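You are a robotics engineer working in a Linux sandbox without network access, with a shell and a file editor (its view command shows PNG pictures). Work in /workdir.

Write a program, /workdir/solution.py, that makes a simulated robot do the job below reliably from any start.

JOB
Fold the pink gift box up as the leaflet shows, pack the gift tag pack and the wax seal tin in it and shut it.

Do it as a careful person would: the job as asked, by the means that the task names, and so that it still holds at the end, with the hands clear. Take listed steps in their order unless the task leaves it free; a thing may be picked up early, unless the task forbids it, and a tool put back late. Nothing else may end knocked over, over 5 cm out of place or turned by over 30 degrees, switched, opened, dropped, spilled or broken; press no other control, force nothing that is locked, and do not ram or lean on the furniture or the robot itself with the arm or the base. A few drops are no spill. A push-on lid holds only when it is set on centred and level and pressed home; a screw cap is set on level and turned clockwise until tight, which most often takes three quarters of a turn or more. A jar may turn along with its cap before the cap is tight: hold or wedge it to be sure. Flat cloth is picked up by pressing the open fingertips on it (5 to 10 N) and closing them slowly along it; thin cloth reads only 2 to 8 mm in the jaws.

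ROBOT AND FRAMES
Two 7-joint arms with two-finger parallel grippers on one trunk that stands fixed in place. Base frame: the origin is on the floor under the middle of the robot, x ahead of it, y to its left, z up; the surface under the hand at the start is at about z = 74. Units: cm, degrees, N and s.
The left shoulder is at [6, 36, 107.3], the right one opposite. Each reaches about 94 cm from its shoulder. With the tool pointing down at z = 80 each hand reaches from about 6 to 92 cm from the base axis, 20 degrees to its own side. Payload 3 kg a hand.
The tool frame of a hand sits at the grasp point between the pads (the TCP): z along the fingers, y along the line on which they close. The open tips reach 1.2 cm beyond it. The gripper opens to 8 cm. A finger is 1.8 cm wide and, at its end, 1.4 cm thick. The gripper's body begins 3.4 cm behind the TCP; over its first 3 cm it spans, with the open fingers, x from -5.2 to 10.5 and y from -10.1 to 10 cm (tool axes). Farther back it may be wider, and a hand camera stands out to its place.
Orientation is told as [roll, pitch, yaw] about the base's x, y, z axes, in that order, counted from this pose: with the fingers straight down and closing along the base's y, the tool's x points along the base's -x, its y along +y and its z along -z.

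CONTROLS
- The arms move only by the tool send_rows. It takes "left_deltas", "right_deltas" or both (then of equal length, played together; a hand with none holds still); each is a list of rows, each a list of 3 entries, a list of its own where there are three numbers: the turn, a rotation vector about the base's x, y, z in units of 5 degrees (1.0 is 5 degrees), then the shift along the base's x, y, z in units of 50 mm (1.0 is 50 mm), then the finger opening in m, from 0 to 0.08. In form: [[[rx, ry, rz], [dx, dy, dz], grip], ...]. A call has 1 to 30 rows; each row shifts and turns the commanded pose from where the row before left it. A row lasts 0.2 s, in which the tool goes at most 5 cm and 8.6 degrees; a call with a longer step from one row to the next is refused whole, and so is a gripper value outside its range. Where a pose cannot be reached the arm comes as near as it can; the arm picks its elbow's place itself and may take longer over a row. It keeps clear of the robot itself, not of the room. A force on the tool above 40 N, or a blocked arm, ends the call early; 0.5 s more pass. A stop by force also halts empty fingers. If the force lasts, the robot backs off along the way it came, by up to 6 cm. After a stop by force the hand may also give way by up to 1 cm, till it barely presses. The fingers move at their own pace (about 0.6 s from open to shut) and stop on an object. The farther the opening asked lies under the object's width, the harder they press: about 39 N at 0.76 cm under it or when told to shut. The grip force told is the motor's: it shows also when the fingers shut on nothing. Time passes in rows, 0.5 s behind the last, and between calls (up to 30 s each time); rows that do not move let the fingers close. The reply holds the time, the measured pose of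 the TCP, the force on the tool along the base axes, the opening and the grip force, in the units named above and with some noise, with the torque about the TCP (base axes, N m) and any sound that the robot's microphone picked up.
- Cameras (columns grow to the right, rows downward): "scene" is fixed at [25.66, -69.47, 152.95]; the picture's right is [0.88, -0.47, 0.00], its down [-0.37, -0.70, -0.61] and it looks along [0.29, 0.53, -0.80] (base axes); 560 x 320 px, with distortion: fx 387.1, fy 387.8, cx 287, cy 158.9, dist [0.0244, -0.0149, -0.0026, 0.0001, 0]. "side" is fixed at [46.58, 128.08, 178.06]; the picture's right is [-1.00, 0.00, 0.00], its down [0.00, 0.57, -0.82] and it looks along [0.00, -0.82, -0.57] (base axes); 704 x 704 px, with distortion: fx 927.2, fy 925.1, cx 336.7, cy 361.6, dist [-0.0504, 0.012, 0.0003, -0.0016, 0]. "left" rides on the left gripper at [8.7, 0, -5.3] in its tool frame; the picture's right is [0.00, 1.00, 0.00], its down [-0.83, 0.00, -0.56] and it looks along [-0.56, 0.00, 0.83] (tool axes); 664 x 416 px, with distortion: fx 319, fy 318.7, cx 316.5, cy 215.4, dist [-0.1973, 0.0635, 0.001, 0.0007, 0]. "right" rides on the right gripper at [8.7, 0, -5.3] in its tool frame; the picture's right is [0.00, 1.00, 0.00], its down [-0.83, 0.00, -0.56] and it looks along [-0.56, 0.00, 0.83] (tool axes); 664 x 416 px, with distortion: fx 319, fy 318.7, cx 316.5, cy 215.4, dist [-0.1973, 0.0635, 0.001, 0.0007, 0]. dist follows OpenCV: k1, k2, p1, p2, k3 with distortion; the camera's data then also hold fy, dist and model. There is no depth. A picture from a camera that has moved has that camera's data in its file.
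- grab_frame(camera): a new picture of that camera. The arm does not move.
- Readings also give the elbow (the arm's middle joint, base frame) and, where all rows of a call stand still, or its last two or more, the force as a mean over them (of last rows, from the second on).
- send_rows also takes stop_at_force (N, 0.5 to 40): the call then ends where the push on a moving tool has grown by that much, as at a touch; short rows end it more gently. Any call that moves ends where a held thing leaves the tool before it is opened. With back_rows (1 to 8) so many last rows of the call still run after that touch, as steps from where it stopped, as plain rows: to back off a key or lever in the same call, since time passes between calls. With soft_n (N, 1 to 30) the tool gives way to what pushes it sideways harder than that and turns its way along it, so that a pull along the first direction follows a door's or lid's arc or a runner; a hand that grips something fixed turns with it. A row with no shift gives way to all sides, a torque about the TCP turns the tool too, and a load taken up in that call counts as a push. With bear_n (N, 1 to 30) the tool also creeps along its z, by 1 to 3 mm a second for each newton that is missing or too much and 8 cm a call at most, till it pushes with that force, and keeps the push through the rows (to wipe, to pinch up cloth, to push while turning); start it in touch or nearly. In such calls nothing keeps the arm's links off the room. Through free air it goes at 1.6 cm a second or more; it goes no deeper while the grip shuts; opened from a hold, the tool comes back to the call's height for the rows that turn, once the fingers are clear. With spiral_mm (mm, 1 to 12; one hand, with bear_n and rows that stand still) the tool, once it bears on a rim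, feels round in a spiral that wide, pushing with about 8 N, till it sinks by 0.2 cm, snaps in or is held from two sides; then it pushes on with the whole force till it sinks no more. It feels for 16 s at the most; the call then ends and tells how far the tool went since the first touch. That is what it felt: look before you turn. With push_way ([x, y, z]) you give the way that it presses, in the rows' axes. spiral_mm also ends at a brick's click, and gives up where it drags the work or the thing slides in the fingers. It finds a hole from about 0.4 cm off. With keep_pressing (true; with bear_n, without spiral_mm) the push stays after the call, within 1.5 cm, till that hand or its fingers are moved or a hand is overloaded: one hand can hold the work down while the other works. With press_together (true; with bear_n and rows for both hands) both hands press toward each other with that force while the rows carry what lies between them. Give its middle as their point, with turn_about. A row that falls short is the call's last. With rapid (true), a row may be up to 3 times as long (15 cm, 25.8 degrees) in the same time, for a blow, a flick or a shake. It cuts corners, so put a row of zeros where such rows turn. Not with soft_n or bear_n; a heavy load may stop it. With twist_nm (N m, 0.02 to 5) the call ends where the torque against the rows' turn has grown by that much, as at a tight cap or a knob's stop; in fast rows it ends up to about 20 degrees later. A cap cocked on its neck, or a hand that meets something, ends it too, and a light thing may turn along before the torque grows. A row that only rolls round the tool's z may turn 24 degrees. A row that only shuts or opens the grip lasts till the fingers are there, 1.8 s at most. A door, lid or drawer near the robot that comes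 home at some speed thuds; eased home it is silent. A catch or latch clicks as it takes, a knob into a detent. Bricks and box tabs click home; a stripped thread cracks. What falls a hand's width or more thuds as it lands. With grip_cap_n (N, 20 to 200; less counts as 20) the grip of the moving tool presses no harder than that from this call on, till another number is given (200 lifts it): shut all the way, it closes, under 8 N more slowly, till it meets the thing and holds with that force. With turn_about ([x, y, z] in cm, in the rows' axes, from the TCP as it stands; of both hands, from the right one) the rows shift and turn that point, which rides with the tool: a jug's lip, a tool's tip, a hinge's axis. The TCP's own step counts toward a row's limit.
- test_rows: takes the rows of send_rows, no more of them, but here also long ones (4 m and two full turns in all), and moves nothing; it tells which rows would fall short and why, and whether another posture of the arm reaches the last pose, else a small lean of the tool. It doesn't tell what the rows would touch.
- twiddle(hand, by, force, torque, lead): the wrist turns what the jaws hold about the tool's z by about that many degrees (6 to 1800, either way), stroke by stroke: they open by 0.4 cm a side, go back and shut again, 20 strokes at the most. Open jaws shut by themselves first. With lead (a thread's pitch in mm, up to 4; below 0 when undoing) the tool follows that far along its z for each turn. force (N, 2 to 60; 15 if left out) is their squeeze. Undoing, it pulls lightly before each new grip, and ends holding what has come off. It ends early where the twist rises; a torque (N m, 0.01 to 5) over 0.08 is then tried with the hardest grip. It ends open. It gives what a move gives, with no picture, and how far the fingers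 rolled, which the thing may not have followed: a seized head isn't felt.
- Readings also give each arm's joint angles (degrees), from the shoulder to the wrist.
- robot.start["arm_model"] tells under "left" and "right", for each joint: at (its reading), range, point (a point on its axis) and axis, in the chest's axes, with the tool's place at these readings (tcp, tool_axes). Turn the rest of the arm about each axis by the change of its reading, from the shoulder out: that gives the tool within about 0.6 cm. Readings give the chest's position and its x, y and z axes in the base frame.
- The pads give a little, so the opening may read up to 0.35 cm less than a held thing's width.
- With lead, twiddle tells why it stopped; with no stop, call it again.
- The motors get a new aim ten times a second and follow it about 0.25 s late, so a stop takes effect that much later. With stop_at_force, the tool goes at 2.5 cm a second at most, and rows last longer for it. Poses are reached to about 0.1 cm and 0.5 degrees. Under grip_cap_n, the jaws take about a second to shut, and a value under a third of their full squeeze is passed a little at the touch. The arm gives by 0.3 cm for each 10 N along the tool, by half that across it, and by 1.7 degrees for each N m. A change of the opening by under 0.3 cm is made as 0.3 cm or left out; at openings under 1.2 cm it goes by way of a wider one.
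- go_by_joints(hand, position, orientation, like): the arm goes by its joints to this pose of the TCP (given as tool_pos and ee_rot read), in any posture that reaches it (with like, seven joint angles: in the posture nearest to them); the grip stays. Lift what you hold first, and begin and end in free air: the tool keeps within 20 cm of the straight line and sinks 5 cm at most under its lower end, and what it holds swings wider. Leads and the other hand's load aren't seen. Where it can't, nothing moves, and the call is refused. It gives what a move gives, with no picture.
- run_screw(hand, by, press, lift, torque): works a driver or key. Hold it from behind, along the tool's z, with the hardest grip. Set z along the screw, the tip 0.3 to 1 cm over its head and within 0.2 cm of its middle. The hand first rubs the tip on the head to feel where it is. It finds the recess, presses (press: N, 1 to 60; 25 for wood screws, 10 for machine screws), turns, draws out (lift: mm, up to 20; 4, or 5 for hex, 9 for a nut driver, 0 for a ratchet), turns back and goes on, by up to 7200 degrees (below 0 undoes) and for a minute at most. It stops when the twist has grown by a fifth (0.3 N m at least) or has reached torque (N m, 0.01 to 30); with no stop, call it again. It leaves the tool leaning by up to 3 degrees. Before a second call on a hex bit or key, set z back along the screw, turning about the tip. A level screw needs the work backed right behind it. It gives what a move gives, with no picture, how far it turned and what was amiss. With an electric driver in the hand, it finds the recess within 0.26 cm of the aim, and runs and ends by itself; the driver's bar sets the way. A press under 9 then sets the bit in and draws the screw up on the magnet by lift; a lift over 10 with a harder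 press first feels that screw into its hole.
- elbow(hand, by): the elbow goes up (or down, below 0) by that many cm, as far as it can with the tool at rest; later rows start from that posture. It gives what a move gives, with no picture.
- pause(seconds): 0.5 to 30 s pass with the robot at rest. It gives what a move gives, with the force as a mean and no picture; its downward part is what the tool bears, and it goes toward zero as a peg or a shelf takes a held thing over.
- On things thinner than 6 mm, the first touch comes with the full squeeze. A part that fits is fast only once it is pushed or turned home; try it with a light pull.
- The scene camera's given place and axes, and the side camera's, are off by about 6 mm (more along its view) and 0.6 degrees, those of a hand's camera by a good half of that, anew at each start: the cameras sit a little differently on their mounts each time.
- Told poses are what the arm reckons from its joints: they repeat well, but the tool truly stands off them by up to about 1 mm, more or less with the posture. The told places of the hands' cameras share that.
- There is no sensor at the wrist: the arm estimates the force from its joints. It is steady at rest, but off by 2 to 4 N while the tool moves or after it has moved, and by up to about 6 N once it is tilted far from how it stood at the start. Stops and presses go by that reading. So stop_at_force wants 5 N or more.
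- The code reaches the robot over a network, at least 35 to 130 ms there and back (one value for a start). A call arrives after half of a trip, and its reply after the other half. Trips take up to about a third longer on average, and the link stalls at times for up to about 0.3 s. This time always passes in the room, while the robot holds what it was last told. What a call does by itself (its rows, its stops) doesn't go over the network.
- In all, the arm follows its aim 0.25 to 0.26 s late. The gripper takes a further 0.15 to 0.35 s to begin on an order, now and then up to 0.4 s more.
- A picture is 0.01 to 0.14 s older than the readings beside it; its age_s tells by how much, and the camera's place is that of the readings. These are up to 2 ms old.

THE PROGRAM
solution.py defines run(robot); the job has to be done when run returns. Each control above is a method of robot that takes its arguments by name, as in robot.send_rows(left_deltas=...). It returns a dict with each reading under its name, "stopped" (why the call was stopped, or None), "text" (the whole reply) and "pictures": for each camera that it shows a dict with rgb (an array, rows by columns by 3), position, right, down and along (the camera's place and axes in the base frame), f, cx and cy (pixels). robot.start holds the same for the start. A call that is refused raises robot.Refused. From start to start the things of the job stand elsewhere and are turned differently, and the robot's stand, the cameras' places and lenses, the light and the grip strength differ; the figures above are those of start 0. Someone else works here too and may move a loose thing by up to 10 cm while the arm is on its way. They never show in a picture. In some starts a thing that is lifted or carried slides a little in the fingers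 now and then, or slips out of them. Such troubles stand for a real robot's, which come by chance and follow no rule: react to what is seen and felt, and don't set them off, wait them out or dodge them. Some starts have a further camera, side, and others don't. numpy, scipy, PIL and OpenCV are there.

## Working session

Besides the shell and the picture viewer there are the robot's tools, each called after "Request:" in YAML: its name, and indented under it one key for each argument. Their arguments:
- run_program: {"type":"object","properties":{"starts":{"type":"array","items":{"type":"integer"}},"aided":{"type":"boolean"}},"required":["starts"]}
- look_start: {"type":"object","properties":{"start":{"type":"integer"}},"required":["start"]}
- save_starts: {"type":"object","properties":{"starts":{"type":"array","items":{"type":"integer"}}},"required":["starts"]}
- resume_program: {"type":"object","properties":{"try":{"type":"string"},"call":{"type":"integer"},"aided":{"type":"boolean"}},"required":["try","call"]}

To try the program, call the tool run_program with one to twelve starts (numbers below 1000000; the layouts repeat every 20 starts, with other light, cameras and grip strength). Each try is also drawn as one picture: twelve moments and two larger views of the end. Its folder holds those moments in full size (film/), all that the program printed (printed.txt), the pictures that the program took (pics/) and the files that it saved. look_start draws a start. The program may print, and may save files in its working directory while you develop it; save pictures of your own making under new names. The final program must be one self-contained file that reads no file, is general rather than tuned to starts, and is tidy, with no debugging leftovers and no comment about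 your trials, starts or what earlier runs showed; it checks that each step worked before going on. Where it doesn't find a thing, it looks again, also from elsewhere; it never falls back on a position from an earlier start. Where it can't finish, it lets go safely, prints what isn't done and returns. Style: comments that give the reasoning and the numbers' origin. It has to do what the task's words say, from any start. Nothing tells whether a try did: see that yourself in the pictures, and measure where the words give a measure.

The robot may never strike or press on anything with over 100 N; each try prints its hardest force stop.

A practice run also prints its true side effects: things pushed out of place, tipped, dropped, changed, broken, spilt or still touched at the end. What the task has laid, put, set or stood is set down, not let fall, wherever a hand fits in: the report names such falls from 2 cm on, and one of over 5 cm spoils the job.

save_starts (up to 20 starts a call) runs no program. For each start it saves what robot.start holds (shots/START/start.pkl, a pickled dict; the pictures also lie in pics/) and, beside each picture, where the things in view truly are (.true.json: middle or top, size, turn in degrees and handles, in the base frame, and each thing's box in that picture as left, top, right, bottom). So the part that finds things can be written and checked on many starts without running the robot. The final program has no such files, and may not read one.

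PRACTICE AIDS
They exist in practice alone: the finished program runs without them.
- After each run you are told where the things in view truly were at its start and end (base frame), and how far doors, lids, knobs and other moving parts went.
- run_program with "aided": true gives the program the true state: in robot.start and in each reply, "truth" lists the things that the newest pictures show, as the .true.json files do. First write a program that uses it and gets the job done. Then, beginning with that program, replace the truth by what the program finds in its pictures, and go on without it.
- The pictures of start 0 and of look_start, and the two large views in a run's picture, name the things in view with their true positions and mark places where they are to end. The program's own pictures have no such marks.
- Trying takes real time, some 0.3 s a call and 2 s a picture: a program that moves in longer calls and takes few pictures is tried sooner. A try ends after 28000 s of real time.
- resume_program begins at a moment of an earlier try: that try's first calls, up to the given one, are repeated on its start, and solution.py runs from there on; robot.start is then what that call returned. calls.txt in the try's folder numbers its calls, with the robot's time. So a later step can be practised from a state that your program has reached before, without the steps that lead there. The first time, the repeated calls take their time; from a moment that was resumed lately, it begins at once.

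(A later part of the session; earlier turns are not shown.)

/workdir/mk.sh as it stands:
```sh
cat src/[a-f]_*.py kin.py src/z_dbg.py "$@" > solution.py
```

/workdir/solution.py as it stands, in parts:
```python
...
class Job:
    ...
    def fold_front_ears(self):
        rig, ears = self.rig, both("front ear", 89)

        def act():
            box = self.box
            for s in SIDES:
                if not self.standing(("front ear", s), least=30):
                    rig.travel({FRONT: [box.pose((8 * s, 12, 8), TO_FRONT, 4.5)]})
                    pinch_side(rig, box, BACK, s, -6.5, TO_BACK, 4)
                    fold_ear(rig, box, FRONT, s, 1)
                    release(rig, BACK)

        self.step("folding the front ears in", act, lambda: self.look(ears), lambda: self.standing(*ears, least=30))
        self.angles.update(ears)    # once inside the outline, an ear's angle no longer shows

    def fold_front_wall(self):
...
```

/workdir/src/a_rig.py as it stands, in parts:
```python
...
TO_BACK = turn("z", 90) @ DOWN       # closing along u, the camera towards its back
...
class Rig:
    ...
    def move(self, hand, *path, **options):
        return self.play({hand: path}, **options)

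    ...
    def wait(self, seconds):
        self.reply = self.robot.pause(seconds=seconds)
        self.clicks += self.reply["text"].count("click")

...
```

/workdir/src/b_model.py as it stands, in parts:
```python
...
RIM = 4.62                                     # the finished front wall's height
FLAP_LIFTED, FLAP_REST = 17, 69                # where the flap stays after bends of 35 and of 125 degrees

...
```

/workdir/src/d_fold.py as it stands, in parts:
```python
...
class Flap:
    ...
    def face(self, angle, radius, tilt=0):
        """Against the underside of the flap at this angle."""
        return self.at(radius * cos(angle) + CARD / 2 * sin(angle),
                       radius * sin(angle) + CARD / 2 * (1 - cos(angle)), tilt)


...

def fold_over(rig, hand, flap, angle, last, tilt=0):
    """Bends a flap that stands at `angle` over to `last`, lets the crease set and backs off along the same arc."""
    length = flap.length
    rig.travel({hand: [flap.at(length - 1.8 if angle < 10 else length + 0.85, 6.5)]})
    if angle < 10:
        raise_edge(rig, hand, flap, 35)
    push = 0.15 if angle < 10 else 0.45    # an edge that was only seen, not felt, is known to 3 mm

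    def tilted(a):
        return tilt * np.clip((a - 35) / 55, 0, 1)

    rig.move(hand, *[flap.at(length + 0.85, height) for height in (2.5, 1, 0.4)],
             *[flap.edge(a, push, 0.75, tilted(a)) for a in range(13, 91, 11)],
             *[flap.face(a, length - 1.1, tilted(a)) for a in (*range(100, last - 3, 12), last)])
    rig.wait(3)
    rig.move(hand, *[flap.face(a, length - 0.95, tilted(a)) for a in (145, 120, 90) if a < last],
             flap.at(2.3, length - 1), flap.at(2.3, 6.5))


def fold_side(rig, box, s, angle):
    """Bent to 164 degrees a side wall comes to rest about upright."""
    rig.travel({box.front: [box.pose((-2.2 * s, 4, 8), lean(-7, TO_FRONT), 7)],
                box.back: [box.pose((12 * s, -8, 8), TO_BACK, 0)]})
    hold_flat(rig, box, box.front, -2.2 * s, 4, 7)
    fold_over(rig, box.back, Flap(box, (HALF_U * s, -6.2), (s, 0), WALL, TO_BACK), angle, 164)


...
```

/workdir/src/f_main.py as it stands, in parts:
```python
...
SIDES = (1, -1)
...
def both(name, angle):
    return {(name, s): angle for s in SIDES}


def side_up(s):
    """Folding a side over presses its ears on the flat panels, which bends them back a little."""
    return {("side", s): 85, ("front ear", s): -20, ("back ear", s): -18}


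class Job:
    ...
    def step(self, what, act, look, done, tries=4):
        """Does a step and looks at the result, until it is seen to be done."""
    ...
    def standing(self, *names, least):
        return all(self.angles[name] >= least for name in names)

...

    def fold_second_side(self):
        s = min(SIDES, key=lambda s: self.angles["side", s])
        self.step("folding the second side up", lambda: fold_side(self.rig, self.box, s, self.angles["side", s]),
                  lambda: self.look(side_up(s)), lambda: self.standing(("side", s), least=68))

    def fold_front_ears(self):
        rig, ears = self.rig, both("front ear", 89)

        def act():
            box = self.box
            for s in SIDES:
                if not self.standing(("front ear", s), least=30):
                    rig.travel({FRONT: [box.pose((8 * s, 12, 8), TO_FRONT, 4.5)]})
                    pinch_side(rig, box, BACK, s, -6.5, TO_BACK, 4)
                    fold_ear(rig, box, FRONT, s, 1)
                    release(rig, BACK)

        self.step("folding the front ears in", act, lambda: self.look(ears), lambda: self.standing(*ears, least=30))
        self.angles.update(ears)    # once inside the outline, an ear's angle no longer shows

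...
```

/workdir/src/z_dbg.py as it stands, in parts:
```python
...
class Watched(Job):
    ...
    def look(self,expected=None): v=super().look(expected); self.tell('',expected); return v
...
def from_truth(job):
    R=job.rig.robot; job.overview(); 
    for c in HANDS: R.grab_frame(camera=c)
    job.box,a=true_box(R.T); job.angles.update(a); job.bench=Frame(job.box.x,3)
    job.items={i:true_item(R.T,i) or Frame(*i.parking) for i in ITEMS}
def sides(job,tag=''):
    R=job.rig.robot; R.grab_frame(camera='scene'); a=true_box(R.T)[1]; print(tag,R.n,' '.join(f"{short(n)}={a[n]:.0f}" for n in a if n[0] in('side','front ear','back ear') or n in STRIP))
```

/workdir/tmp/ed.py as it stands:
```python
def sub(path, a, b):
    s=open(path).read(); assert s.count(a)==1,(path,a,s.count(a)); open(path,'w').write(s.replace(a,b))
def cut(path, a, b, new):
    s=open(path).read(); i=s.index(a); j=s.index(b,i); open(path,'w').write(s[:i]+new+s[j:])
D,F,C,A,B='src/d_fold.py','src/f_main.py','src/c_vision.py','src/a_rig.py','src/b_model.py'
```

Request:
resume_program:
  try: "088_start205"
  call: 75
  aided: true

```text
start 205: the program ran to its end; ended at 288 s after 91 calls; force stops 0; side effects: none; picture: runs/094_start205/film.png
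truly, at the start (base frame, cm): pink gift box middle [42.5, -16.6, 74.1], turned -159.0 degrees; gift tag pack middle [35.5, 13.8, 74.8], turned 104.0 degrees; pink gift box inside top [42.6, -16.8, 74.3], turned -159.0 degrees; wax seal tin middle [50.1, 14.2, 74.8], turned -73.0 degrees; pink gift box left lid wing middle [58.2, -31.4, 74.1], turned to 0.0 degrees (shut 90.0, open 0.0); pink gift box left back ear middle [55.6, -22.1, 74.1], turned to 0.0 degrees (shut 90.0, open 0.0); pink gift box lid middle [49.4, -34.5, 74.1], turned to 0.0 degrees (shut 90.0, open 0.0); roller handle middle [64.0, -41.1, 76.5], turned -90.0 degrees; pink gift box back wall middle [46.1, -25.8, 74.1], turned to -0.0 degrees (shut 90.0, open 0.0); pink gift box lid flap middle [52.5, -42.8, 74.1], turned to 0.0 degrees (shut 90.0, open 0.0); pink gift box left side middle [52.2, -13.0, 74.1], turned to 0.0 degrees (shut 90.0, open 0.0); pink gift box right lid wing middle [40.8, -38.1, 74.1], turned to 0.0 degrees (shut 90.0, open 0.0); pink gift box right back ear middle [36.4, -29.4, 74.1], turned to 0.0 degrees (shut 90.0, open 0.0); gift box leaflet middle [87.7, -14.4, 87.3], turned -87.0 degrees; iron type holder middle [64.0, 9.0, 75.0], turned -90.0 degrees; pink gift box left front ear middle [48.6, -3.6, 74.1], turned to -0.0 degrees (shut 90.0, open 0.0)
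truly, at the end (base frame, cm): pink gift box middle [42.0, 3.0, 74.1], turned 180.0 degrees; gift tag pack middle [42.1, 41.2, 74.8], turned 89.0 degrees; pink gift box inside top [42.0, 2.8, 74.3], turned 180.0 degrees; wax seal tin middle [54.3, 39.1, 74.8], turned -73.0 degrees; pink gift box left back ear middle [51.6, -6.1, 76.4], turned to -41.8 degrees (shut 90.0, open 0.0); pink gift box left side middle [50.0, 3.0, 76.3], turned to 95.2 degrees (shut 90.0, open 0.0); pink gift box right side middle [33.8, 3.0, 76.3], turned to 87.9 degrees (shut 90.0, open 0.0); pink gift box front wall middle [42.0, 12.8, 74.2], turned to 0.1 degrees (shut 90.0, open 0.0); pink gift box right front ear middle [32.1, 12.5, 76.2], turned to -37.9 degrees (shut 90.0, open 0.0); pink gift box wall top middle [42.0, 15.3, 74.2], turned to -0.0 degrees (shut 90.0, open 0.0); pink gift box inner wall middle [42.0, 17.8, 74.2], turned to -0.0 degrees (shut 90.0, open 0.0); pink gift box left front ear middle [51.8, 12.3, 76.5], turned to -41.8 degrees (shut 90.0, open 0.0); pink gift box back wall middle [42.0, -6.8, 74.2], turned to 0.0 degrees (shut 90.0, open 0.0); pink gift box left lid wing middle [51.3, -16.4, 74.2], turned to 0.0 degrees (shut 90.0, open 0.0); pink gift box right back ear middle [32.3, -6.2, 76.2], turned to -37.9 degrees (shut 90.0, open 0.0); iron type holder middle [64.0, 9.0, 75.0], turned -90.0 degrees
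truly, parts that move: pink gift box left lid wing turns from 90 (shut) to 0 (open) degrees: 0 at the start, 0 to 0 on the way, 0 at the end; pink gift box left back ear turns from 90 (shut) to 0 (open) degrees: 0 at the start, -75.8 to 0.1 on the way, -41.8 at the end; pink gift box lid turns from 90 (shut) to 0 (open) degrees: 0 at the start, -0.1 to 0.1 on the way, -0 at the end; pink gift box back wall turns from 90 (shut) to 0 (open) degrees: -0 at the start, -0.1 to 0.2 on the way, 0 at the end; pink gift box lid flap turns from 90 (shut) to 0 (open) degrees: 0 at the start, 0 to 0 on the way, 0 at the end; pink gift box left side turns from 90 (shut) to 0 (open) degrees: 0 at the start, 0 to 159.8 on the way, 95.2 at the end; pink gift box right lid wing turns from 90 (shut) to 0 (open) degrees: 0 at the start, 0 to 0.2 on the way, 0.2 at the end; pink gift box right back ear turns from 90 (shut) to 0 (open) degrees: 0 at the start, -67.4 to 0.1 on the way, -37.9 at the end
start 7 s+=0 s-=0 fe+=0 fe-=0 be+=0 be-=0 FW=0 WT=-0 IW=-0
force [-1.4  1.   8.7]
held 15 s+=0 s-=156 fe+=0 fe-=-64 be+=0 be-=-64 FW=0 WT=-0 IW=-0
-1 164 3 20 s+=0 s-=88 fe+=0 fe-=-30 be+=0 be-=-30 FW=0 WT=-0 IW=-0
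force [-2.6 -1.1  7.5]
held 28 s+=0 s-=157 fe+=0 fe-=-66 be+=0 be-=-66 FW=0 WT=-0 IW=-0
-1 164 3 33 s+=0 s-=92 fe+=0 fe-=-35 be+=0 be-=-35 FW=0 WT=-0 IW=-0
force [-1.1 -0.3  7.6]
held 41 s+=0 s-=157 fe+=0 fe-=-68 be+=0 be-=-67 FW=0 WT=-0 IW=-0
-1 164 15 46 s+=0 s-=94 fe+=0 fe-=-38 be+=0 be-=-38 FW=0 WT=-0 IW=-0
force [-0.6 -1.5 10.2]
held 60 s+=154 s-=88 fe+=-58 fe-=-38 be+=-58 be-=-38 FW=0 WT=-0 IW=-0
1 164 10 65 s+=91 s-=88 fe+=-30 fe-=-38 be+=-30 be-=-38 FW=0 WT=-0 IW=-0
force [ 1.5 -1.7 12.6]
held 73 s+=158 s-=88 fe+=-71 fe-=-38 be+=-71 be-=-38 FW=0 WT=-0 IW=-0
1 170 3 78 s+=94 s-=88 fe+=-37 fe-=-38 be+=-37 be-=-38 FW=0 WT=-0 IW=-0
force [ 0.8 -3.3 16.9]
held 86 s+=160 s-=88 fe+=-76 fe-=-38 be+=-76 be-=-38 FW=0 WT=-0 IW=-0
1 175 3 91 s+=95 s-=88 fe+=-42 fe-=-38 be+=-42 be-=-38 FW=0 WT=-0 IW=-0
```

```bash
cd /workdir; cp -r src old/src_v1; python - <<'EOF'
exec(open('tmp/ed.py').read())
sub(D,'def fold_over(rig, hand, flap, angle, last, tilt=0):','def fold_over(rig, hand, flap, angle, last, tilt=0, seconds=3):')
sub(D,'''    rig.wait(3)
    rig.move(hand, *[flap.face(a, length - 0.95''','''    rig.wait(seconds)
    rig.move(hand, *[flap.face(a, length - 0.95''')
sub(D,'''    """Bent to 164 degrees a side wall comes to rest about upright."""''','''    """Pressed towards 164 degrees, a side wall comes to rest about upright. Its ears prop it up on the flat panels
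    and give way only slowly, so it is held longer than the other flaps."""''')
sub(D,'WALL, TO_BACK), angle, 164)','WALL, TO_BACK), angle, 164, seconds=6)')
cut(F,'    def fold_second_side(self):','    def fold_front_ears','''    def fold_second_side(self):
        """The first side is done over if it leans out, as it may where the blank lay at the end of the arm's reach.
        From about 15 degrees on, that lifts its ear so far into the inner wall's way that the two jam."""
        def fold(s):
            self.step("folding the sides up", lambda: fold_side(self.rig, self.box, s, self.angles["side", s]),
                      lambda: self.look({**both("side", SIDE_REST), **side_up(s)}),
                      lambda: self.standing(("side", s), least=78))

        second, first = sorted(SIDES, key=lambda s: self.angles["side", s])
        fold(second)
        if not self.standing(("side", first), least=81):
            fold(first)

''')
sub(F,'''{("side", s): 85, ("front ear", s): -20, ("back ear", s): -18}''','''{("side", s): SIDE_REST, ("front ear", s): -24, ("back ear", s): -24}''')
sub(B,'''FLAP_LIFTED, FLAP_REST = 17, 69 ''','''SIDE_REST = 87                                 # where a side stays once it is folded
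FLAP_LIFTED, FLAP_REST = 17, 69 ''')
EOF
cat > tmp/x.py <<'EOF'
FIRST=3; LAST=8
J=[]
def setup(job): J.append(job); from_truth(job); job.angles['side',-1]=79; sides(job,'start')
for nm in 'fold_side','release','lift_front','crease_inner_wall','hold_flat','seat_tabs':
    def w(f,nm=nm):
        def g(*a,**k): f(*a,**k); sides(J[0],nm)
        return g
    globals()[nm]=w(globals()[nm])
EOF
sh mk.sh tmp/x.py
```

```text
(no output)
```

Request:
resume_program:
  try: "088_start205"
  call: 75
  aided: true

```text
start 205: the program ran to its end; ended at 374 s after 150 calls; force stops 0; side effects: none; picture: runs/095_start205/film.png
truly, at the start (base frame, cm): pink gift box middle [42.5, -16.6, 74.1], turned -159.0 degrees; gift tag pack middle [35.5, 13.8, 74.8], turned 104.0 degrees; pink gift box inside top [42.6, -16.8, 74.3], turned -159.0 degrees; wax seal tin middle [50.1, 14.2, 74.8], turned -73.0 degrees; pink gift box left lid wing middle [58.2, -31.4, 74.1], turned to 0.0 degrees (shut 90.0, open 0.0); pink gift box left back ear middle [55.6, -22.1, 74.1], turned to 0.0 degrees (shut 90.0, open 0.0); pink gift box lid middle [49.4, -34.5, 74.1], turned to 0.0 degrees (shut 90.0, open 0.0); roller handle middle [64.0, -41.1, 76.5], turned -90.0 degrees; pink gift box back wall middle [46.1, -25.8, 74.1], turned to -0.0 degrees (shut 90.0, open 0.0); pink gift box lid flap middle [52.5, -42.8, 74.1], turned to 0.0 degrees (shut 90.0, open 0.0); pink gift box left side middle [52.2, -13.0, 74.1], turned to 0.0 degrees (shut 90.0, open 0.0); pink gift box right lid wing middle [40.8, -38.1, 74.1], turned to 0.0 degrees (shut 90.0, open 0.0); pink gift box right back ear middle [36.4, -29.4, 74.1], turned to 0.0 degrees (shut 90.0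, open 0.0); gift box leaflet middle [87.7, -14.4, 87.3], turned -87.0 degrees; iron type holder middle [64.0, 9.0, 75.0], turned -90.0 degrees; pink gift box left front ear middle [48.6, -3.6, 74.1], turned to -0.0 degrees (shut 90.0, open 0.0)
truly, at the end (base frame, cm): pink gift box middle [42.0, 2.6, 74.1], turned 179.0 degrees; gift tag pack middle [42.1, 41.2, 74.8], turned 89.0 degrees; pink gift box inside top [42.0, 2.5, 74.3], turned 179.0 degrees; wax seal tin middle [54.3, 39.1, 74.8], turned -73.0 degrees; pink gift box wall top middle [42.2, 10.0, 78.5], turned to 79.3 degrees (shut 90.0, open 0.0); pink gift box inner wall middle [42.2, 9.6, 76.5], turned to 99.6 degrees (shut 90.0, open 0.0); pink gift box front wall middle [42.2, 10.3, 76.3], turned to 89.4 degrees (shut 90.0, open 0.0); pink gift box right front ear middle [36.7, 10.1, 76.4], turned to 89.5 degrees (shut 90.0, open 0.0); pink gift box left front ear middle [47.7, 9.9, 76.4], turned to 89.5 degrees (shut 90.0, open 0.0); pink gift box lid flap middle [41.5, -25.3, 74.2], turned to 0.0 degrees (shut 90.0, open 0.0); pink gift box right side middle [33.8, 2.8, 76.3], turned to 88.6 degrees (shut 90.0, open 0.0); pink gift box left side middle [50.2, 2.5, 76.3], turned to 88.6 degrees (shut 90.0, open 0.0); pink gift box lid middle [41.6, -16.5, 74.1], turned to -0.0 degrees (shut 90.0, open 0.0); pink gift box right back ear middle [36.1, -4.6, 76.3], turned to 88.6 degrees (shut 90.0, open 0.0); pink gift box left back ear middle [47.7, -4.9, 76.3], turned to 87.4 degrees (shut 90.0, open 0.0); pink gift box right lid wing middle [32.3, -16.6, 74.2], turned to 0.2 degrees (shut 90.0, open 0.0)
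truly, parts that move: pink gift box left lid wing turns from 90 (shut) to 0 (open) degrees: 0 at the start, 0 to 0 on the way, 0 at the end; pink gift box left back ear turns from 90 (shut) to 0 (open) degrees: 0 at the start, -45.5 to 154.8 on the way, 87.4 at the end; pink gift box lid turns from 90 (shut) to 0 (open) degrees: 0 at the start, -0.3 to 0.1 on the way, -0 at the end; pink gift box back wall turns from 90 (shut) to 0 (open) degrees: -0 at the start, -0.6 to 0.9 on the way, 0 at the end; pink gift box lid flap turns from 90 (shut) to 0 (open) degrees: 0 at the start, 0 to 0 on the way, 0 at the end; pink gift box left side turns from 90 (shut) to 0 (open) degrees: 0 at the start, 0 to 151 on the way, 88.6 at the end; pink gift box right lid wing turns from 90 (shut) to 0 (open) degrees: 0 at the start, 0 to 0.2 on the way, 0.2 at the end; pink gift box right back ear turns from 90 (shut) to 0 (open) degrees: 0 at the start, -67.4 to 157 on the way, 88.6 at the end
start 7 s+=0 s-=0 fe+=0 fe-=0 be+=0 be-=0 FW=0 WT=-0 IW=-0
== 3 fold_second_side
hold_flat 12 s+=0 s-=74 fe+=0 fe-=0 be+=0 be-=0 FW=0 WT=-0 IW=-0
fold_side 22 s+=88 s-=74 fe+=-19 fe-=0 be+=-19 be-=0 FW=0 WT=-0 IW=-0
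[25|172] 42.0 2.8 -0.8 q0.96 err -0.02 -0.22 -0.2 s+=88/88 s-=75/74 fe+=-19/-19 be+=11/-19
hold_flat 30 s+=88 s-=74 fe+=-19 fe-=0 be+=-19 be-=0 FW=0 WT=-0 IW=-0
fold_side 35 s+=87 s-=92 fe+=-19 fe-=-35 be+=-19 be-=-35 FW=0 WT=-0 IW=-0
[38|197] 42.1 2.8 -0.7 q0.97 err 0.07 -0.24 -0.1 s+=89/87 s-=92/92 fe-=-33/-35 be-=-34/-35
== 4 fold_front_ears
release 51 s+=86 s-=92 fe+=90 fe-=-35 be+=-8 be-=-35 FW=0 WT=-0 IW=-0
release 64 s+=86 s-=86 fe+=90 fe-=90 be+=-8 be-=-11 FW=0 WT=-0 IW=-0
[67|245] 42.0 2.8 -0.8 q0.91 err -0.05 -0.25 -0.2 fe+=91/90 fe-=90/90
== 5 fold_front_wall
hold_flat 72 s+=86 s-=86 fe+=90 fe-=90 be+=-8 be-=-11 FW=0 WT=-0 IW=-0
lift_front 82 s+=85 s-=86 fe+=90 fe-=90 be+=-8 be-=-11 FW=47 WT=6 IW=1
[85|277] 42.2 2.7 -1.0 q0.95 err -0.04 -0.34 -0.5 FW=43/47 WT=8/6 IW=7/1
== 6 fold_inner_wall
crease_inner_wall 94 s+=85 s-=86 fe+=90 fe-=90 be+=-8 be-=-11 FW=21 WT=6 IW=55
[96|297] 42.0 2.2 -1.4 q0.96 err 0.01 -0.43 -0.3 FW=17/21 WT=17/6 IW=51/55
== 7 lock_inner_wall
hold_flat 101 s+=85 s-=86 fe+=90 fe-=90 be+=-8 be-=-11 FW=21 WT=6 IW=55
   126 heard: click, click
seat_tabs 128 s+=89 s-=89 fe+=90 fe-=90 be+=-8 be-=-11 FW=89 WT=81 IW=98
[132|341] 42.0 2.4 -1.5 q0.97 err -0.03 -0.31 -0.3 FW=93/89 WT=79/79 IW=100/100
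== 8 fold_back_ears
[150|374] 41.9 2.3 -1.5 q0.99 err -0.07 -0.31 -0.3 be+=75/87 be-=70/89
DONE -0.34573666261829195 -0.15113137696833132
```

```bash
cd /workdir; python - <<'EOF'
exec(open('tmp/ed.py').read())
sub(F,'''        self.angles.update(ears)    # once inside the outline, an ear's angle no longer shows
''','''        # Inside the outline, an ear's angle no longer shows. The pinch has almost straightened the back ears.
        self.angles.update({**ears, **both("back ear", -12)})
''')
EOF
cat > fin.py <<'EOF'
import glob
s='\n\n\n'.join(open(f).read().strip() for f in sorted(glob.glob('/workdir/src/[a-f]_*.py')))+'\n'
open('/workdir/solution.py','w').write(s); compile(s,'s','exec')
print(len(s.split('\n')),'lines; long:',[i+1 for i,l in enumerate(s.split('\n')) if len(l)>120])
EOF
python fin.py; diff old/final_v1.py solution.py
```

```text
1369 lines; long: []
199a200
> SIDE_REST = 87                                 # where a side stays once it is folded
609c610
< def fold_over(rig, hand, flap, angle, last, tilt=0):
---
> def fold_over(rig, hand, flap, angle, last, tilt=0, seconds=3):
623c624
<     rig.wait(3)
---
>     rig.wait(seconds)
629c630,631
<     """Bent to 164 degrees a side wall comes to rest about upright."""
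---
>     """Pressed towards 164 degrees, a side wall comes to rest about upright. Its ears prop it up on the flat panels
>     and give way only slowly, so it is held longer than the other flaps."""
633c635
<     fold_over(rig, box.back, Flap(box, (HALF_U * s, -6.2), (s, 0), WALL, TO_BACK), angle, 164)
---
>     fold_over(rig, box.back, Flap(box, (HALF_U * s, -6.2), (s, 0), WALL, TO_BACK), angle, 164, seconds=6)
911c913
<     return {("side", s): 85, ("front ear", s): -20, ("back ear", s): -18}
---
>     return {("side", s): SIDE_REST, ("front ear", s): -24, ("back ear", s): -24}
1196,1198c1198,1208
<         s = min(SIDES, key=lambda s: self.angles["side", s])
<         self.step("folding the second side up", lambda: fold_side(self.rig, self.box, s, self.angles["side", s]),
<                   lambda: self.look(side_up(s)), lambda: self.standing(("side", s), least=68))
---
>         """The first side is done over if it leans out, as it may where the blank lay at the end of the arm's reach.
>         From about 15 degrees on, that lifts its ear so far into the inner wall's way that the two jam."""
>         def fold(s):
>             self.step("folding the sides up", lambda: fold_side(self.rig, self.box, s, self.angles["side", s]),
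>                       lambda: self.look({**both("side", SIDE_REST), **side_up(s)}),
>                       lambda: self.standing(("side", s), least=78))
> 
>         second, first = sorted(SIDES, key=lambda s: self.angles["side", s])
>         fold(second)
>         if not self.standing(("side", first), least=81):
>             fold(first)
1213c1223,1224
<         self.angles.update(ears)    # once inside the outline, an ear's angle no longer shows
---
>         # Inside the outline, an ear's angle no longer shows. The pinch has almost straightened the back ears.
>         self.angles.update({**ears, **both("back ear", -12)})
```

Request:
run_program:
  starts: [225,227,229,232,222,236,221,224,233,238]

```text
start 225: the program ran to its end; ended at 694 s after 369 calls; force stops 0; side effects: none; picture: runs/096_start225/film.png
truly, at the start (base frame, cm): pink gift box middle [42.5, -16.7, 74.1], turned -159.0 degrees; gift tag pack middle [35.5, 13.8, 74.8], turned 104.0 degrees; pink gift box inside top [42.6, -16.8, 74.3], turned -159.0 degrees; wax seal tin middle [50.1, 14.2, 74.8], turned -73.0 degrees; pink gift box left lid wing middle [58.2, -31.5, 74.1], turned to 0.0 degrees (shut 90.0, open 0.0); pink gift box left back ear middle [55.6, -22.1, 74.1], turned to 0.0 degrees (shut 90.0, open 0.0); pink gift box lid middle [49.4, -34.5, 74.1], turned to 0.0 degrees (shut 90.0, open 0.0); pink gift box back wall middle [46.0, -25.8, 74.1], turned to -0.0 degrees (shut 90.0, open 0.0); roller handle middle [64.0, -41.1, 76.5], turned -90.0 degrees; pink gift box lid flap middle [52.5, -42.8, 74.1], turned to 0.0 degrees (shut 90.0, open 0.0); pink gift box left side middle [52.2, -13.0, 74.1], turned to 0.0 degrees (shut 90.0,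 open 0.0); pink gift box right lid wing middle [40.7, -38.1, 74.1], turned to 0.0 degrees (shut 90.0, open 0.0); pink gift box right back ear middle [36.4, -29.5, 74.1], turned to 0.0 degrees (shut 90.0, open 0.0); iron type holder middle [64.0, 9.0, 75.0], turned -90.0 degrees; pink gift box right side middle [32.9, -20.3, 74.1], turned to 0.0 degrees (shut 90.0, open 0.0); pink gift box left front ear middle [48.6, -3.6, 74.1], turned to -0.0 degrees (shut 90.0, open 0.0)
truly, at the end (base frame, cm): pink gift box middle [43.4, 17.7, 74.1], turned -179.0 degrees; gift tag pack middle [43.5, 14.5, 75.1], turned 90.0 degrees; pink gift box lid middle [43.5, 17.0, 78.3], turned to 93.8 degrees (shut 90.0, open 0.0); pink gift box right lid wing middle [35.8, 17.1, 76.7], turned to 92.2 degrees (shut 90.0, open 0.0); pink gift box right side middle [35.3, 17.5, 76.3], turned to 89.3 degrees (shut 90.0, open 0.0); pink gift box wall top middle [43.3, 25.1, 78.5], turned to 77.4 degrees (shut 90.0, open 0.0); pink gift box right back ear middle [37.9, 10.3, 76.3], turned to 89.5 degrees (shut 90.0, open 0.0); pink gift box right front ear middle [37.8, 24.9, 76.3], turned to 89.5 degrees (shut 90.0, open 0.0); pink gift box lid flap middle [43.3, 24.2, 76.5], turned to 85.7 degrees (shut 90.0, open 0.0); pink gift box inner wall middle [43.3, 24.7, 76.5], turned to 101.4 degrees (shut 90.0, open 0.0); pink gift box front wall middle [43.3, 25.4, 76.3], turned to 89.5 degrees (shut 90.0, open 0.0); pink gift box back wall middle [43.6, 10.0, 76.3], turned to 87.2 degrees (shut 90.0, open 0.0); pink gift box left lid wing middle [51.1, 17.4, 76.7], turned to 92.9 degrees (shut 90.0, open 0.0); pink gift box left front ear middle [48.7, 25.2, 76.3], turned to 89.6 degrees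 (shut 90.0, open 0.0); pink gift box left back ear middle [49.3, 10.5, 76.3], turned to 89.3 degrees (shut 90.0, open 0.0); pink gift box left side middle [51.6, 17.9, 76.3], turned to 89.5 degrees (shut 90.0, open 0.0)
truly, parts that move: pink gift box left lid wing turns from 90 (shut) to 0 (open) degrees: 0 at the start, 0 to 163.5 on the way, 92.9 at the end; pink gift box left back ear turns from 90 (shut) to 0 (open) degrees: 0 at the start, -49.3 to 155 on the way, 89.3 at the end; pink gift box lid turns from 90 (shut) to 0 (open) degrees: 0 at the start, -0.3 to 93.8 on the way, 93.8 at the end; pink gift box back wall turns from 90 (shut) to 0 (open) degrees: -0 at the start, -0.7 to 90.6 on the way, 87.2 at the end; pink gift box lid flap turns from 90 (shut) to 0 (open) degrees: 0 at the start, -0.1 to 122.5 on the way, 85.7 at the end; pink gift box left side turns from 90 (shut) to 0 (open) degrees: 0 at the start, 0 to 152 on the way, 89.5 at the end; pink gift box right lid wing turns from 90 (shut) to 0 (open) degrees: 0 at the start, -0.1 to 162.5 on the way, 92.2 at the end; pink gift box right back ear turns from 90 (shut) to 0 (open) degrees: 0 at the start, -62.2 to 156.7 on the way, 89.5 at the end
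The box is folded, packed and shut.

start 227: the program ran to its end; ended at 677 s after 353 calls; force stops 0; side effects: none; picture: runs/096_start227/film.png
truly, at the start (base frame, cm): pink gift box middle [42.8, -18.6, 74.1], turned 158.0 degrees; gift tag pack middle [37.2, 13.9, 74.8], turned 80.0 degrees; pink gift box inside top [42.8, -18.7, 74.3], turned 158.0 degrees; wax seal tin middle [50.8, 11.3, 74.8], turned -96.0 degrees; pink gift box left back ear middle [48.8, -31.5, 74.1], turned to 0.0 degrees (shut 90.0, open 0.0); pink gift box left lid wing middle [44.3, -40.1, 74.1], turned to 0.0 degrees (shut 90.0, open 0.0); iron type holder middle [64.0, 4.0, 75.0], turned -90.0 degrees; roller handle middle [64.0, -46.1, 76.5], turned -90.0 degrees; pink gift box left side middle [52.4, -22.4, 74.1], turned to 0.0 degrees (shut 90.0, open 0.0); pink gift box lid middle [35.7, -36.3, 74.1], turned to 0.0 degrees (shut 90.0, open 0.0); pink gift box back wall middle [39.2, -27.7, 74.1], turned to -0.0 degrees (shut 90.0, open 0.0); pink gift box lid flap middle [32.4, -44.5, 74.1], turned to 0.0 degrees (shut 90.0, open 0.0); pink gift box inner wall middle [48.3, -4.9, 74.1], turned to 0.0 degrees (shut 90.0, open 0.0); pink gift box right lid wing middle [27.0, -33.1, 74.1], turned to 0.0 degrees (shut 90.0, open 0.0); pink gift box left front ear middle [56.1, -13.1, 74.1], turned to -0.0 degrees (shut 90.0, open 0.0); pink gift box right back ear middle [29.7, -23.8, 74.1], turned to 0.0 degrees (shut 90.0, open 0.0)
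truly, at the end (base frame, cm): pink gift box middle [43.6, 17.8, 74.1], turned -180.0 degrees; gift tag pack middle [43.6, 14.6, 75.1], turned 92.0 degrees; pink gift box inside top [43.6, 17.6, 74.3], turned -180.0 degrees; wax seal tin middle [43.7, 20.8, 75.1], turned -140.0 degrees; pink gift box lid middle [43.6, 17.1, 78.4], turned to 93.4 degrees (shut 90.0, open 0.0); pink gift box right lid wing middle [36.0, 17.3, 76.8], turned to 92.4 degrees (shut 90.0, open 0.0); pink gift box right side middle [35.4, 17.8, 76.3], turned to 89.2 degrees (shut 90.0, open 0.0); pink gift box wall top middle [43.6, 25.1, 78.5], turned to 77.6 degrees (shut 90.0, open 0.0); pink gift box right back ear middle [37.9, 10.4, 76.3], turned to 89.5 degrees (shut 90.0, open 0.0); pink gift box right front ear middle [38.1, 25.1, 76.3], turned to 89.5 degrees (shut 90.0, open 0.0); pink gift box lid flap middle [43.6, 24.3, 76.6], turned to 86.2 degrees (shut 90.0, open 0.0); pink gift box inner wall middle [43.6, 24.8, 76.5], turned to 101.2 degrees (shut 90.0, open 0.0); pink gift box back wall middle [43.6, 10.0, 76.3], turned to 87.1 degrees (shut 90.0, open 0.0); pink gift box front wall middle [43.6, 25.5, 76.3], turned to 89.5 degrees (shut 90.0, open 0.0); pink gift box left lid wing middle [51.2, 17.4, 76.8], turned to 93.2 degrees (shut 90.0, open 0.0); pink gift box left front ear middle [49.0, 25.1, 76.3], turned to 89.5 degrees (shut 90.0, open 0.0)
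truly, parts that move: pink gift box left back ear turns from 90 (shut) to 0 (open) degrees: 0 at the start, -41.1 to 155.5 on the way, 87.8 at the end; pink gift box left lid wing turns from 90 (shut) to 0 (open) degrees: 0 at the start, 0 to 163.8 on the way, 93.2 at the end; pink gift box left side turns from 90 (shut) to 0 (open) degrees: 0 at the start, -0.1 to 149.8 on the way, 89.3 at the end; pink gift box lid turns from 90 (shut) to 0 (open) degrees: 0 at the start, -0.2 to 93.4 on the way, 93.4 at the end; pink gift box back wall turns from 90 (shut) to 0 (open) degrees: -0 at the start, -0.7 to 90.6 on the way, 87.1 at the end; pink gift box lid flap turns from 90 (shut) to 0 (open) degrees: 0 at the start, -0.1 to 123.1 on the way, 86.2 at the end; pink gift box inner wall turns from 90 (shut) to 0 (open) degrees: 0 at the start, 0 to 129.1 on the way, 101.2 at the end; pink gift box right lid wing turns from 90 (shut) to 0 (open) degrees: 0 at the start, 0 to 162.3 on the way, 92.4 at the end
The box is folded, packed and shut.

start 229: the program ran to its end; ended at 450 s after 257 calls; force stops 9, the hardest at 42 N; side effects: none; picture: runs/096_start229/film.png
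truly, at the start (base frame, cm): pink gift box middle [47.7, -13.7, 74.1], turned -176.0 degrees; gift tag pack middle [35.3, 15.5, 74.8], turned 158.0 degrees; pink gift box inside top [47.7, -13.9, 74.3], turned -176.0 degrees; wax seal tin middle [52.0, 14.3, 74.8], turned -109.0 degrees; pink gift box left lid wing middle [58.3, -32.4, 74.1], turned to 0.0 degrees (shut 90.0, open 0.0); pink gift box left back ear middle [58.6, -22.8, 74.1], turned to 0.0 degrees (shut 90.0, open 0.0); pink gift box lid middle [49.0, -32.8, 74.1], turned to 0.0 degrees (shut 90.0, open 0.0); pink gift box back wall middle [48.3, -23.5, 74.1], turned to -0.0 degrees (shut 90.0, open 0.0); gift box leaflet middle [81.7, -21.7, 87.3], turned -91.0 degrees; pink gift box lid flap middle [49.6, -41.6, 74.1], turned to 0.0 degrees (shut 90.0, open 0.0); pink gift box left side middle [58.0, -13.0, 74.1], turned to 0.0 degrees (shut 90.0, open 0.0); roller handle middle [64.0, -46.1, 76.5], turned -90.0 degrees; pink gift box right lid wing middle [39.7, -33.7, 74.1], turned to 0.0 degrees (shut 90.0, open 0.0); pink gift box right back ear middle [38.1, -24.2, 74.1], turned to 0.0 degrees (shut 90.0, open 0.0); iron type holder middle [64.0, 4.0, 75.0], turned -90.0 degrees; pink gift box right side middle [37.4, -14.4, 74.1], turned to 0.0 degrees (shut 90.0, open 0.0)
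truly, at the end (base frame, cm): pink gift box middle [42.4, 4.0, 74.1], turned -180.0 degrees; pink gift box inside top [42.4, 3.8, 74.3], turned -180.0 degrees; wax seal tin middle [54.4, 39.0, 74.8], turned -109.0 degrees; pink gift box inner wall middle [42.3, 13.2, 79.6], turned to 72.8 degrees (shut 90.0, open 0.0); pink gift box wall top middle [42.3, 14.5, 77.8], turned to 10.6 degrees (shut 90.0, open 0.0); pink gift box front wall middle [42.3, 13.0, 75.8], turned to 51.3 degrees (shut 90.0, open 0.0); pink gift box left front ear middle [47.8, 11.5, 76.4], turned to 87.9 degrees (shut 90.0, open 0.0); pink gift box right front ear middle [36.9, 11.3, 76.4], turned to 88.9 degrees (shut 90.0, open 0.0); pink gift box lid flap middle [42.6, -24.0, 74.1], turned to -0.0 degrees (shut 90.0, open 0.0); pink gift box left side middle [50.6, 4.1, 76.3], turned to 88.5 degrees (shut 90.0, open 0.0); pink gift box right side middle [34.2, 3.9, 76.3], turned to 88.6 degrees (shut 90.0, open 0.0); pink gift box lid middle [42.5, -15.1, 74.1], turned to -0.0 degrees (shut 90.0, open 0.0); pink gift box right lid wing middle [33.2, -15.5, 74.2], turned to 0.2 degrees (shut 90.0, open 0.0); pink gift box left lid wing middle [51.9, -15.3, 74.2], turned to 0.0 degrees (shut 90.0, open 0.0); pink gift box left back ear middle [51.6, -5.5, 76.3], turned to -22.9 degrees (shut 90.0, open 0.0); pink gift box right back ear middle [33.3, -5.6, 76.3], turned to -22.4 degrees (shut 90.0, open 0.0)
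truly, parts that move: pink gift box left lid wing turns from 90 (shut) to 0 (open) degrees: 0 at the start, 0 to 0 on the way, 0 at the end; pink gift box left back ear turns from 90 (shut) to 0 (open) degrees: 0 at the start, -50.8 to 0.1 on the way, -22.9 at the end; pink gift box lid turns from 90 (shut) to 0 (open) degrees: 0 at the start, -0.2 to 0.3 on the way, -0 at the end; pink gift box back wall turns from 90 (shut) to 0 (open) degrees: -0 at the start, -0.7 to 0.9 on the way, 0 at the end; pink gift box lid flap turns from 90 (shut) to 0 (open) degrees: 0 at the start, 0 to 0 on the way, -0 at the end; pink gift box left side turns from 90 (shut) to 0 (open) degrees: 0 at the start, 0 to 152.4 on the way, 88.5 at the end; pink gift box right lid wing turns from 90 (shut) to 0 (open) degrees: 0 at the start, 0 to 0.3 on the way, 0.2 at the end; pink gift box right back ear turns from 90 (shut) to 0 (open) degrees: 0 at the start, -50.2 to 0.1 on the way, -22.4 at the end
locking the inner wall: stopped in row 3 (right hand): the force on the tool passed its limit at 40 N (the readings are from after the stop)
locking the inner wall: stopped in row 3 (left hand): the force on the tool passed its limit at 40 N (the readings are from after the stop)
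locking the inner wall: stopped in row 3 (left hand): the force on the tool passed its limit at 40 N (the readings are from after the stop)
locking the inner wall: stopped in row 3 (left hand): the force on the tool passed its limit at 40 N (the readings are from after the stop) (hand on the other arm)
locking the inner wall: stopped in row 3 (right hand): the force on the tool passed its limit at 40 N (the readings are from after the stop)
locking the inner wall: stopped in row 1 (left hand): the force on the tool passed its limit at 42 N (the readings are from after the stop)
Stopped at: locking the inner wall. Not done: lock inner wall, fold back ears, move box along, fold back wall, fold wings and flap, pack items, shut box

start 232: the program ran to its end; ended at 433 s after 243 calls; force stops 6, the hardest at 54 N; side effects: none; picture: runs/096_start232/film.png
truly, at the start (base frame, cm): pink gift box middle [42.8, -27.9, 74.1], turned 164.0 degrees; gift tag pack middle [33.7, 8.2, 74.8], turned 85.0 degrees; pink gift box inside top [42.8, -28.1, 74.3], turned 164.0 degrees; wax seal tin middle [46.7, 4.0, 74.8], turned -109.0 degrees; iron type holder middle [64.0, -1.0, 75.0], turned -90.0 degrees; pink gift box back wall middle [40.2, -37.4, 74.1], turned to -0.0 degrees (shut 90.0, open 0.0); pink gift box left back ear middle [50.1, -40.1, 74.1], turned to 0.0 degrees (shut 90.0, open 0.0); pink gift box lid middle [37.7, -46.4, 74.1], turned to 0.0 degrees (shut 90.0, open 0.0); pink gift box left lid wing middle [46.6, -49.1, 74.1], turned to 0.0 degrees (shut 90.0, open 0.0); pink gift box left side middle [52.8, -30.7, 74.1], turned to 0.0 degrees (shut 90.0, open 0.0); pink gift box right back ear middle [30.3, -34.6, 74.1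], turned to 0.0 degrees (shut 90.0, open 0.0); pink gift box inner wall middle [46.8, -13.7, 74.1], turned to 0.0 degrees (shut 90.0, open 0.0); pink gift box right lid wing middle [28.6, -44.1, 74.1], turned to 0.0 degrees (shut 90.0, open 0.0); pink gift box lid flap middle [35.3, -54.9, 74.1], turned to 0.0 degrees (shut 90.0, open 0.0); pink gift box wall top middle [46.2, -16.1, 74.1], turned to -0.0 degrees (shut 90.0, open 0.0); pink gift box right side middle [32.9, -25.1, 74.1], turned to 0.0 degrees (shut 90.0, open 0.0)
truly, at the end (base frame, cm): pink gift box middle [42.1, -6.7, 74.1], turned 177.0 degrees; gift tag pack middle [41.6, 41.0, 74.8], turned 90.0 degrees; pink gift box inside top [42.1, -6.9, 74.3], turned 177.0 degrees; wax seal tin middle [53.9, 38.9, 74.8], turned -106.0 degrees; pink gift box inner wall middle [42.7, 4.7, 78.6], turned to 6.0 degrees (shut 90.0, open 0.0); pink gift box wall top middle [42.7, 4.9, 76.1], turned to 68.1 degrees (shut 90.0, open 0.0); pink gift box right front ear middle [37.0, 1.0, 76.4], turned to 87.7 degrees (shut 90.0, open 0.0); pink gift box left front ear middle [48.0, 0.4, 76.4], turned to 88.0 degrees (shut 90.0, open 0.0); pink gift box lid flap middle [40.7, -34.7, 74.2], turned to -0.0 degrees (shut 90.0, open 0.0); pink gift box front wall middle [42.6, 2.9, 75.0], turned to 22.3 degrees (shut 90.0, open 0.0); pink gift box right side middle [33.9, -6.3, 76.3], turned to 87.6 degrees (shut 90.0, open 0.0); pink gift box left side middle [50.4, -7.2, 76.3], turned to 87.7 degrees (shut 90.0, open 0.0); pink gift box lid middle [41.1, -25.8, 74.2], turned to -0.0 degrees (shut 90.0, open 0.0); pink gift box left lid wing middle [50.4, -26.6, 74.2], turned to 0.0 degrees (shut 90.0, open 0.0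); pink gift box right lid wing middle [31.8, -25.6, 74.2], turned to 0.1 degrees (shut 90.0, open 0.0); pink gift box left back ear middle [50.6, -16.8, 76.3], turned to -17.3 degrees (shut 90.0, open 0.0)
truly, parts that move: pink gift box back wall turns from 90 (shut) to 0 (open) degrees: -0 at the start, -0.8 to 0.3 on the way, 0 at the end; pink gift box left back ear turns from 90 (shut) to 0 (open) degrees: 0 at the start, -45.2 to 0.2 on the way, -17.3 at the end; pink gift box lid turns from 90 (shut) to 0 (open) degrees: 0 at the start, -0.1 to 0.2 on the way, -0 at the end; pink gift box left lid wing turns from 90 (shut) to 0 (open) degrees: 0 at the start, 0 to 0 on the way, 0 at the end; pink gift box left side turns from 90 (shut) to 0 (open) degrees: 0 at the start, -0.1 to 150.9 on the way, 87.7 at the end; pink gift box right back ear turns from 90 (shut) to 0 (open) degrees: 0 at the start, -43.3 to 0.2 on the way, -18.8 at the end; pink gift box inner wall turns from 90 (shut) to 0 (open) degrees: 0 at the start, 0 to 16.6 on the way, 6 at the end; pink gift box right lid wing turns from 90 (shut) to 0 (open) degrees: 0 at the start, 0 to 0.1 on the way, 0.1 at the end
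setting the gift tag pack aside: stopped in row 7 (left hand): the held thing left the tool
setting the wax seal tin aside: the jaws do not hold the wax seal tin across
locking the inner wall: stopped in row 2 (left hand): the force on the tool passed its limit at 47 N (the readings are from after the stop)
locking the inner wall: stopped in row 1 (left hand): the force on the tool passed its limit at 52 N (the readings are from after the stop)
locking the inner wall: stopped in row 2 (left hand): the force on the tool passed its limit at 41 N (the readings are from after the stop)
locking the inner wall: stopped in row 2 (left hand): the force on the tool passed its limit at 54 N (the readings are from after the stop)
locking the inner wall: stopped in row 2 (left hand): the force on the tool passed its limit at 54 N (the readings are from after the stop)
locking the inner wall: stopped in row 2 (left hand): the force on the tool passed its limit at 50 N (the readings are from after the stop)
Stopped at: locking the inner wall. Not done: lock inner wall, fold back ears, move box along, fold back wall, fold wings and flap, pack items, shut box

start 222: the program ran to its end; ended at 644 s after 356 calls; force stops 0; side effects: none; picture: runs/096_start222/film.png
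truly, at the start (base frame, cm): pink gift box middle [43.5, -8.1, 74.1], turned 158.0 degrees; gift tag pack middle [35.5, 17.5, 74.8], turned -108.0 degrees; pink gift box inside top [43.4, -8.2, 74.3], turned 158.0 degrees; wax seal tin middle [49.1, 16.9, 74.8], turned -91.0 degrees; pink gift box left back ear middle [49.3, -21.0, 74.1], turned to 0.0 degrees (shut 90.0, open 0.0); pink gift box left side middle [53.0, -12.0, 74.1], turned to 0.0 degrees (shut 90.0, open 0.0); pink gift box back wall middle [39.7, -17.2, 74.1], turned to -0.0 degrees (shut 90.0, open 0.0); pink gift box left lid wing middle [44.7, -29.6, 74.1], turned to 0.0 degrees (shut 90.0, open 0.0); pink gift box lid middle [36.2, -25.8, 74.1], turned to 0.0 degrees (shut 90.0, open 0.0); pink gift box left front ear middle [56.8, -2.7, 74.1], turned to -0.0 degrees (shut 90.0, open 0.0); pink gift box right back ear middle [30.2, -13.2, 74.1], turned to 0.0 degrees (shut 90.0, open 0.0); pink gift box lid flap middle [32.8, -34.0, 74.1], turned to 0.0 degrees (shut 90.0, open 0.0); pink gift box front wall middle [47.2, 1.0, 74.1], turned to -0.0 degrees (shut 90.0, open 0.0); pink gift box right lid wing middle [27.5, -22.5, 74.1], turned to 0.0 degrees (shut 90.0, open 0.0); pink gift box right side middle [33.9, -4.2, 74.1], turned to 0.0 degrees (shut 90.0, open 0.0); pink gift box wall top middle [48.1, 3.3, 74.1], turned to -0.0 degrees (shut 90.0, open 0.0)
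truly, at the end (base frame, cm): pink gift box middle [43.5, 18.4, 74.1], turned -179.0 degrees; gift tag pack middle [43.8, 15.2, 75.1], turned -90.0 degrees; pink gift box inside top [43.6, 18.3, 74.3], turned -179.0 degrees; wax seal tin middle [43.5, 21.4, 75.1], turned -134.0 degrees; pink gift box lid middle [43.6, 17.7, 78.3], turned to 93.7 degrees (shut 90.0, open 0.0); pink gift box right lid wing middle [35.9, 17.8, 76.7], turned to 91.8 degrees (shut 90.0, open 0.0); pink gift box right side middle [35.4, 18.2, 76.3], turned to 89.3 degrees (shut 90.0, open 0.0); pink gift box wall top middle [43.4, 25.8, 78.5], turned to 77.7 degrees (shut 90.0, open 0.0); pink gift box right back ear middle [38.0, 11.0, 76.3], turned to 89.3 degrees (shut 90.0, open 0.0); pink gift box right front ear middle [37.9, 25.6, 76.3], turned to 89.5 degrees (shut 90.0, open 0.0); pink gift box lid flap middle [43.4, 25.0, 76.5], turned to 85.8 degrees (shut 90.0, open 0.0); pink gift box inner wall middle [43.4, 25.4, 76.5], turned to 101.1 degrees (shut 90.0, open 0.0); pink gift box front wall middle [43.4, 26.1, 76.3], turned to 89.5 degrees (shut 90.0, open 0.0); pink gift box back wall middle [43.7, 10.7, 76.3], turned to 87.1 degrees (shut 90.0, open 0.0); pink gift box left lid wing middle [51.2, 18.2, 76.7], turned to 92.8 degrees (shut 90.0, open 0.0); pink gift box left front ear middle [48.8, 25.9, 76.3], turned to 89.6 degrees (shut 90.0, open 0.0)
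truly, parts that move: pink gift box left back ear turns from 90 (shut) to 0 (open) degrees: 0 at the start, -47.6 to 156.6 on the way, 88.3 at the end; pink gift box left side turns from 90 (shut) to 0 (open) degrees: 0 at the start, -0.1 to 151.5 on the way, 89.6 at the end; pink gift box back wall turns from 90 (shut) to 0 (open) degrees: -0 at the start, -0.7 to 90.6 on the way, 87.1 at the end; pink gift box left lid wing turns from 90 (shut) to 0 (open) degrees: 0 at the start, 0 to 163.6 on the way, 92.8 at the end; pink gift box lid turns from 90 (shut) to 0 (open) degrees: 0 at the start, -0.2 to 93.7 on the way, 93.7 at the end; pink gift box left front ear turns from 90 (shut) to 0 (open) degrees: -0 at the start, -47.7 to 155.2 on the way, 89.6 at the end; pink gift box right back ear turns from 90 (shut) to 0 (open) degrees: 0 at the start, -55.8 to 158.4 on the way, 89.3 at the end; pink gift box lid flap turns from 90 (shut) to 0 (open) degrees: 0 at the start, -0.1 to 127.2 on the way, 85.8 at the end
The box is folded, packed and shut.

start 236: the program ran to its end; ended at 733 s after 405 calls; force stops 0; side effects: none; picture: runs/096_start236/film.png
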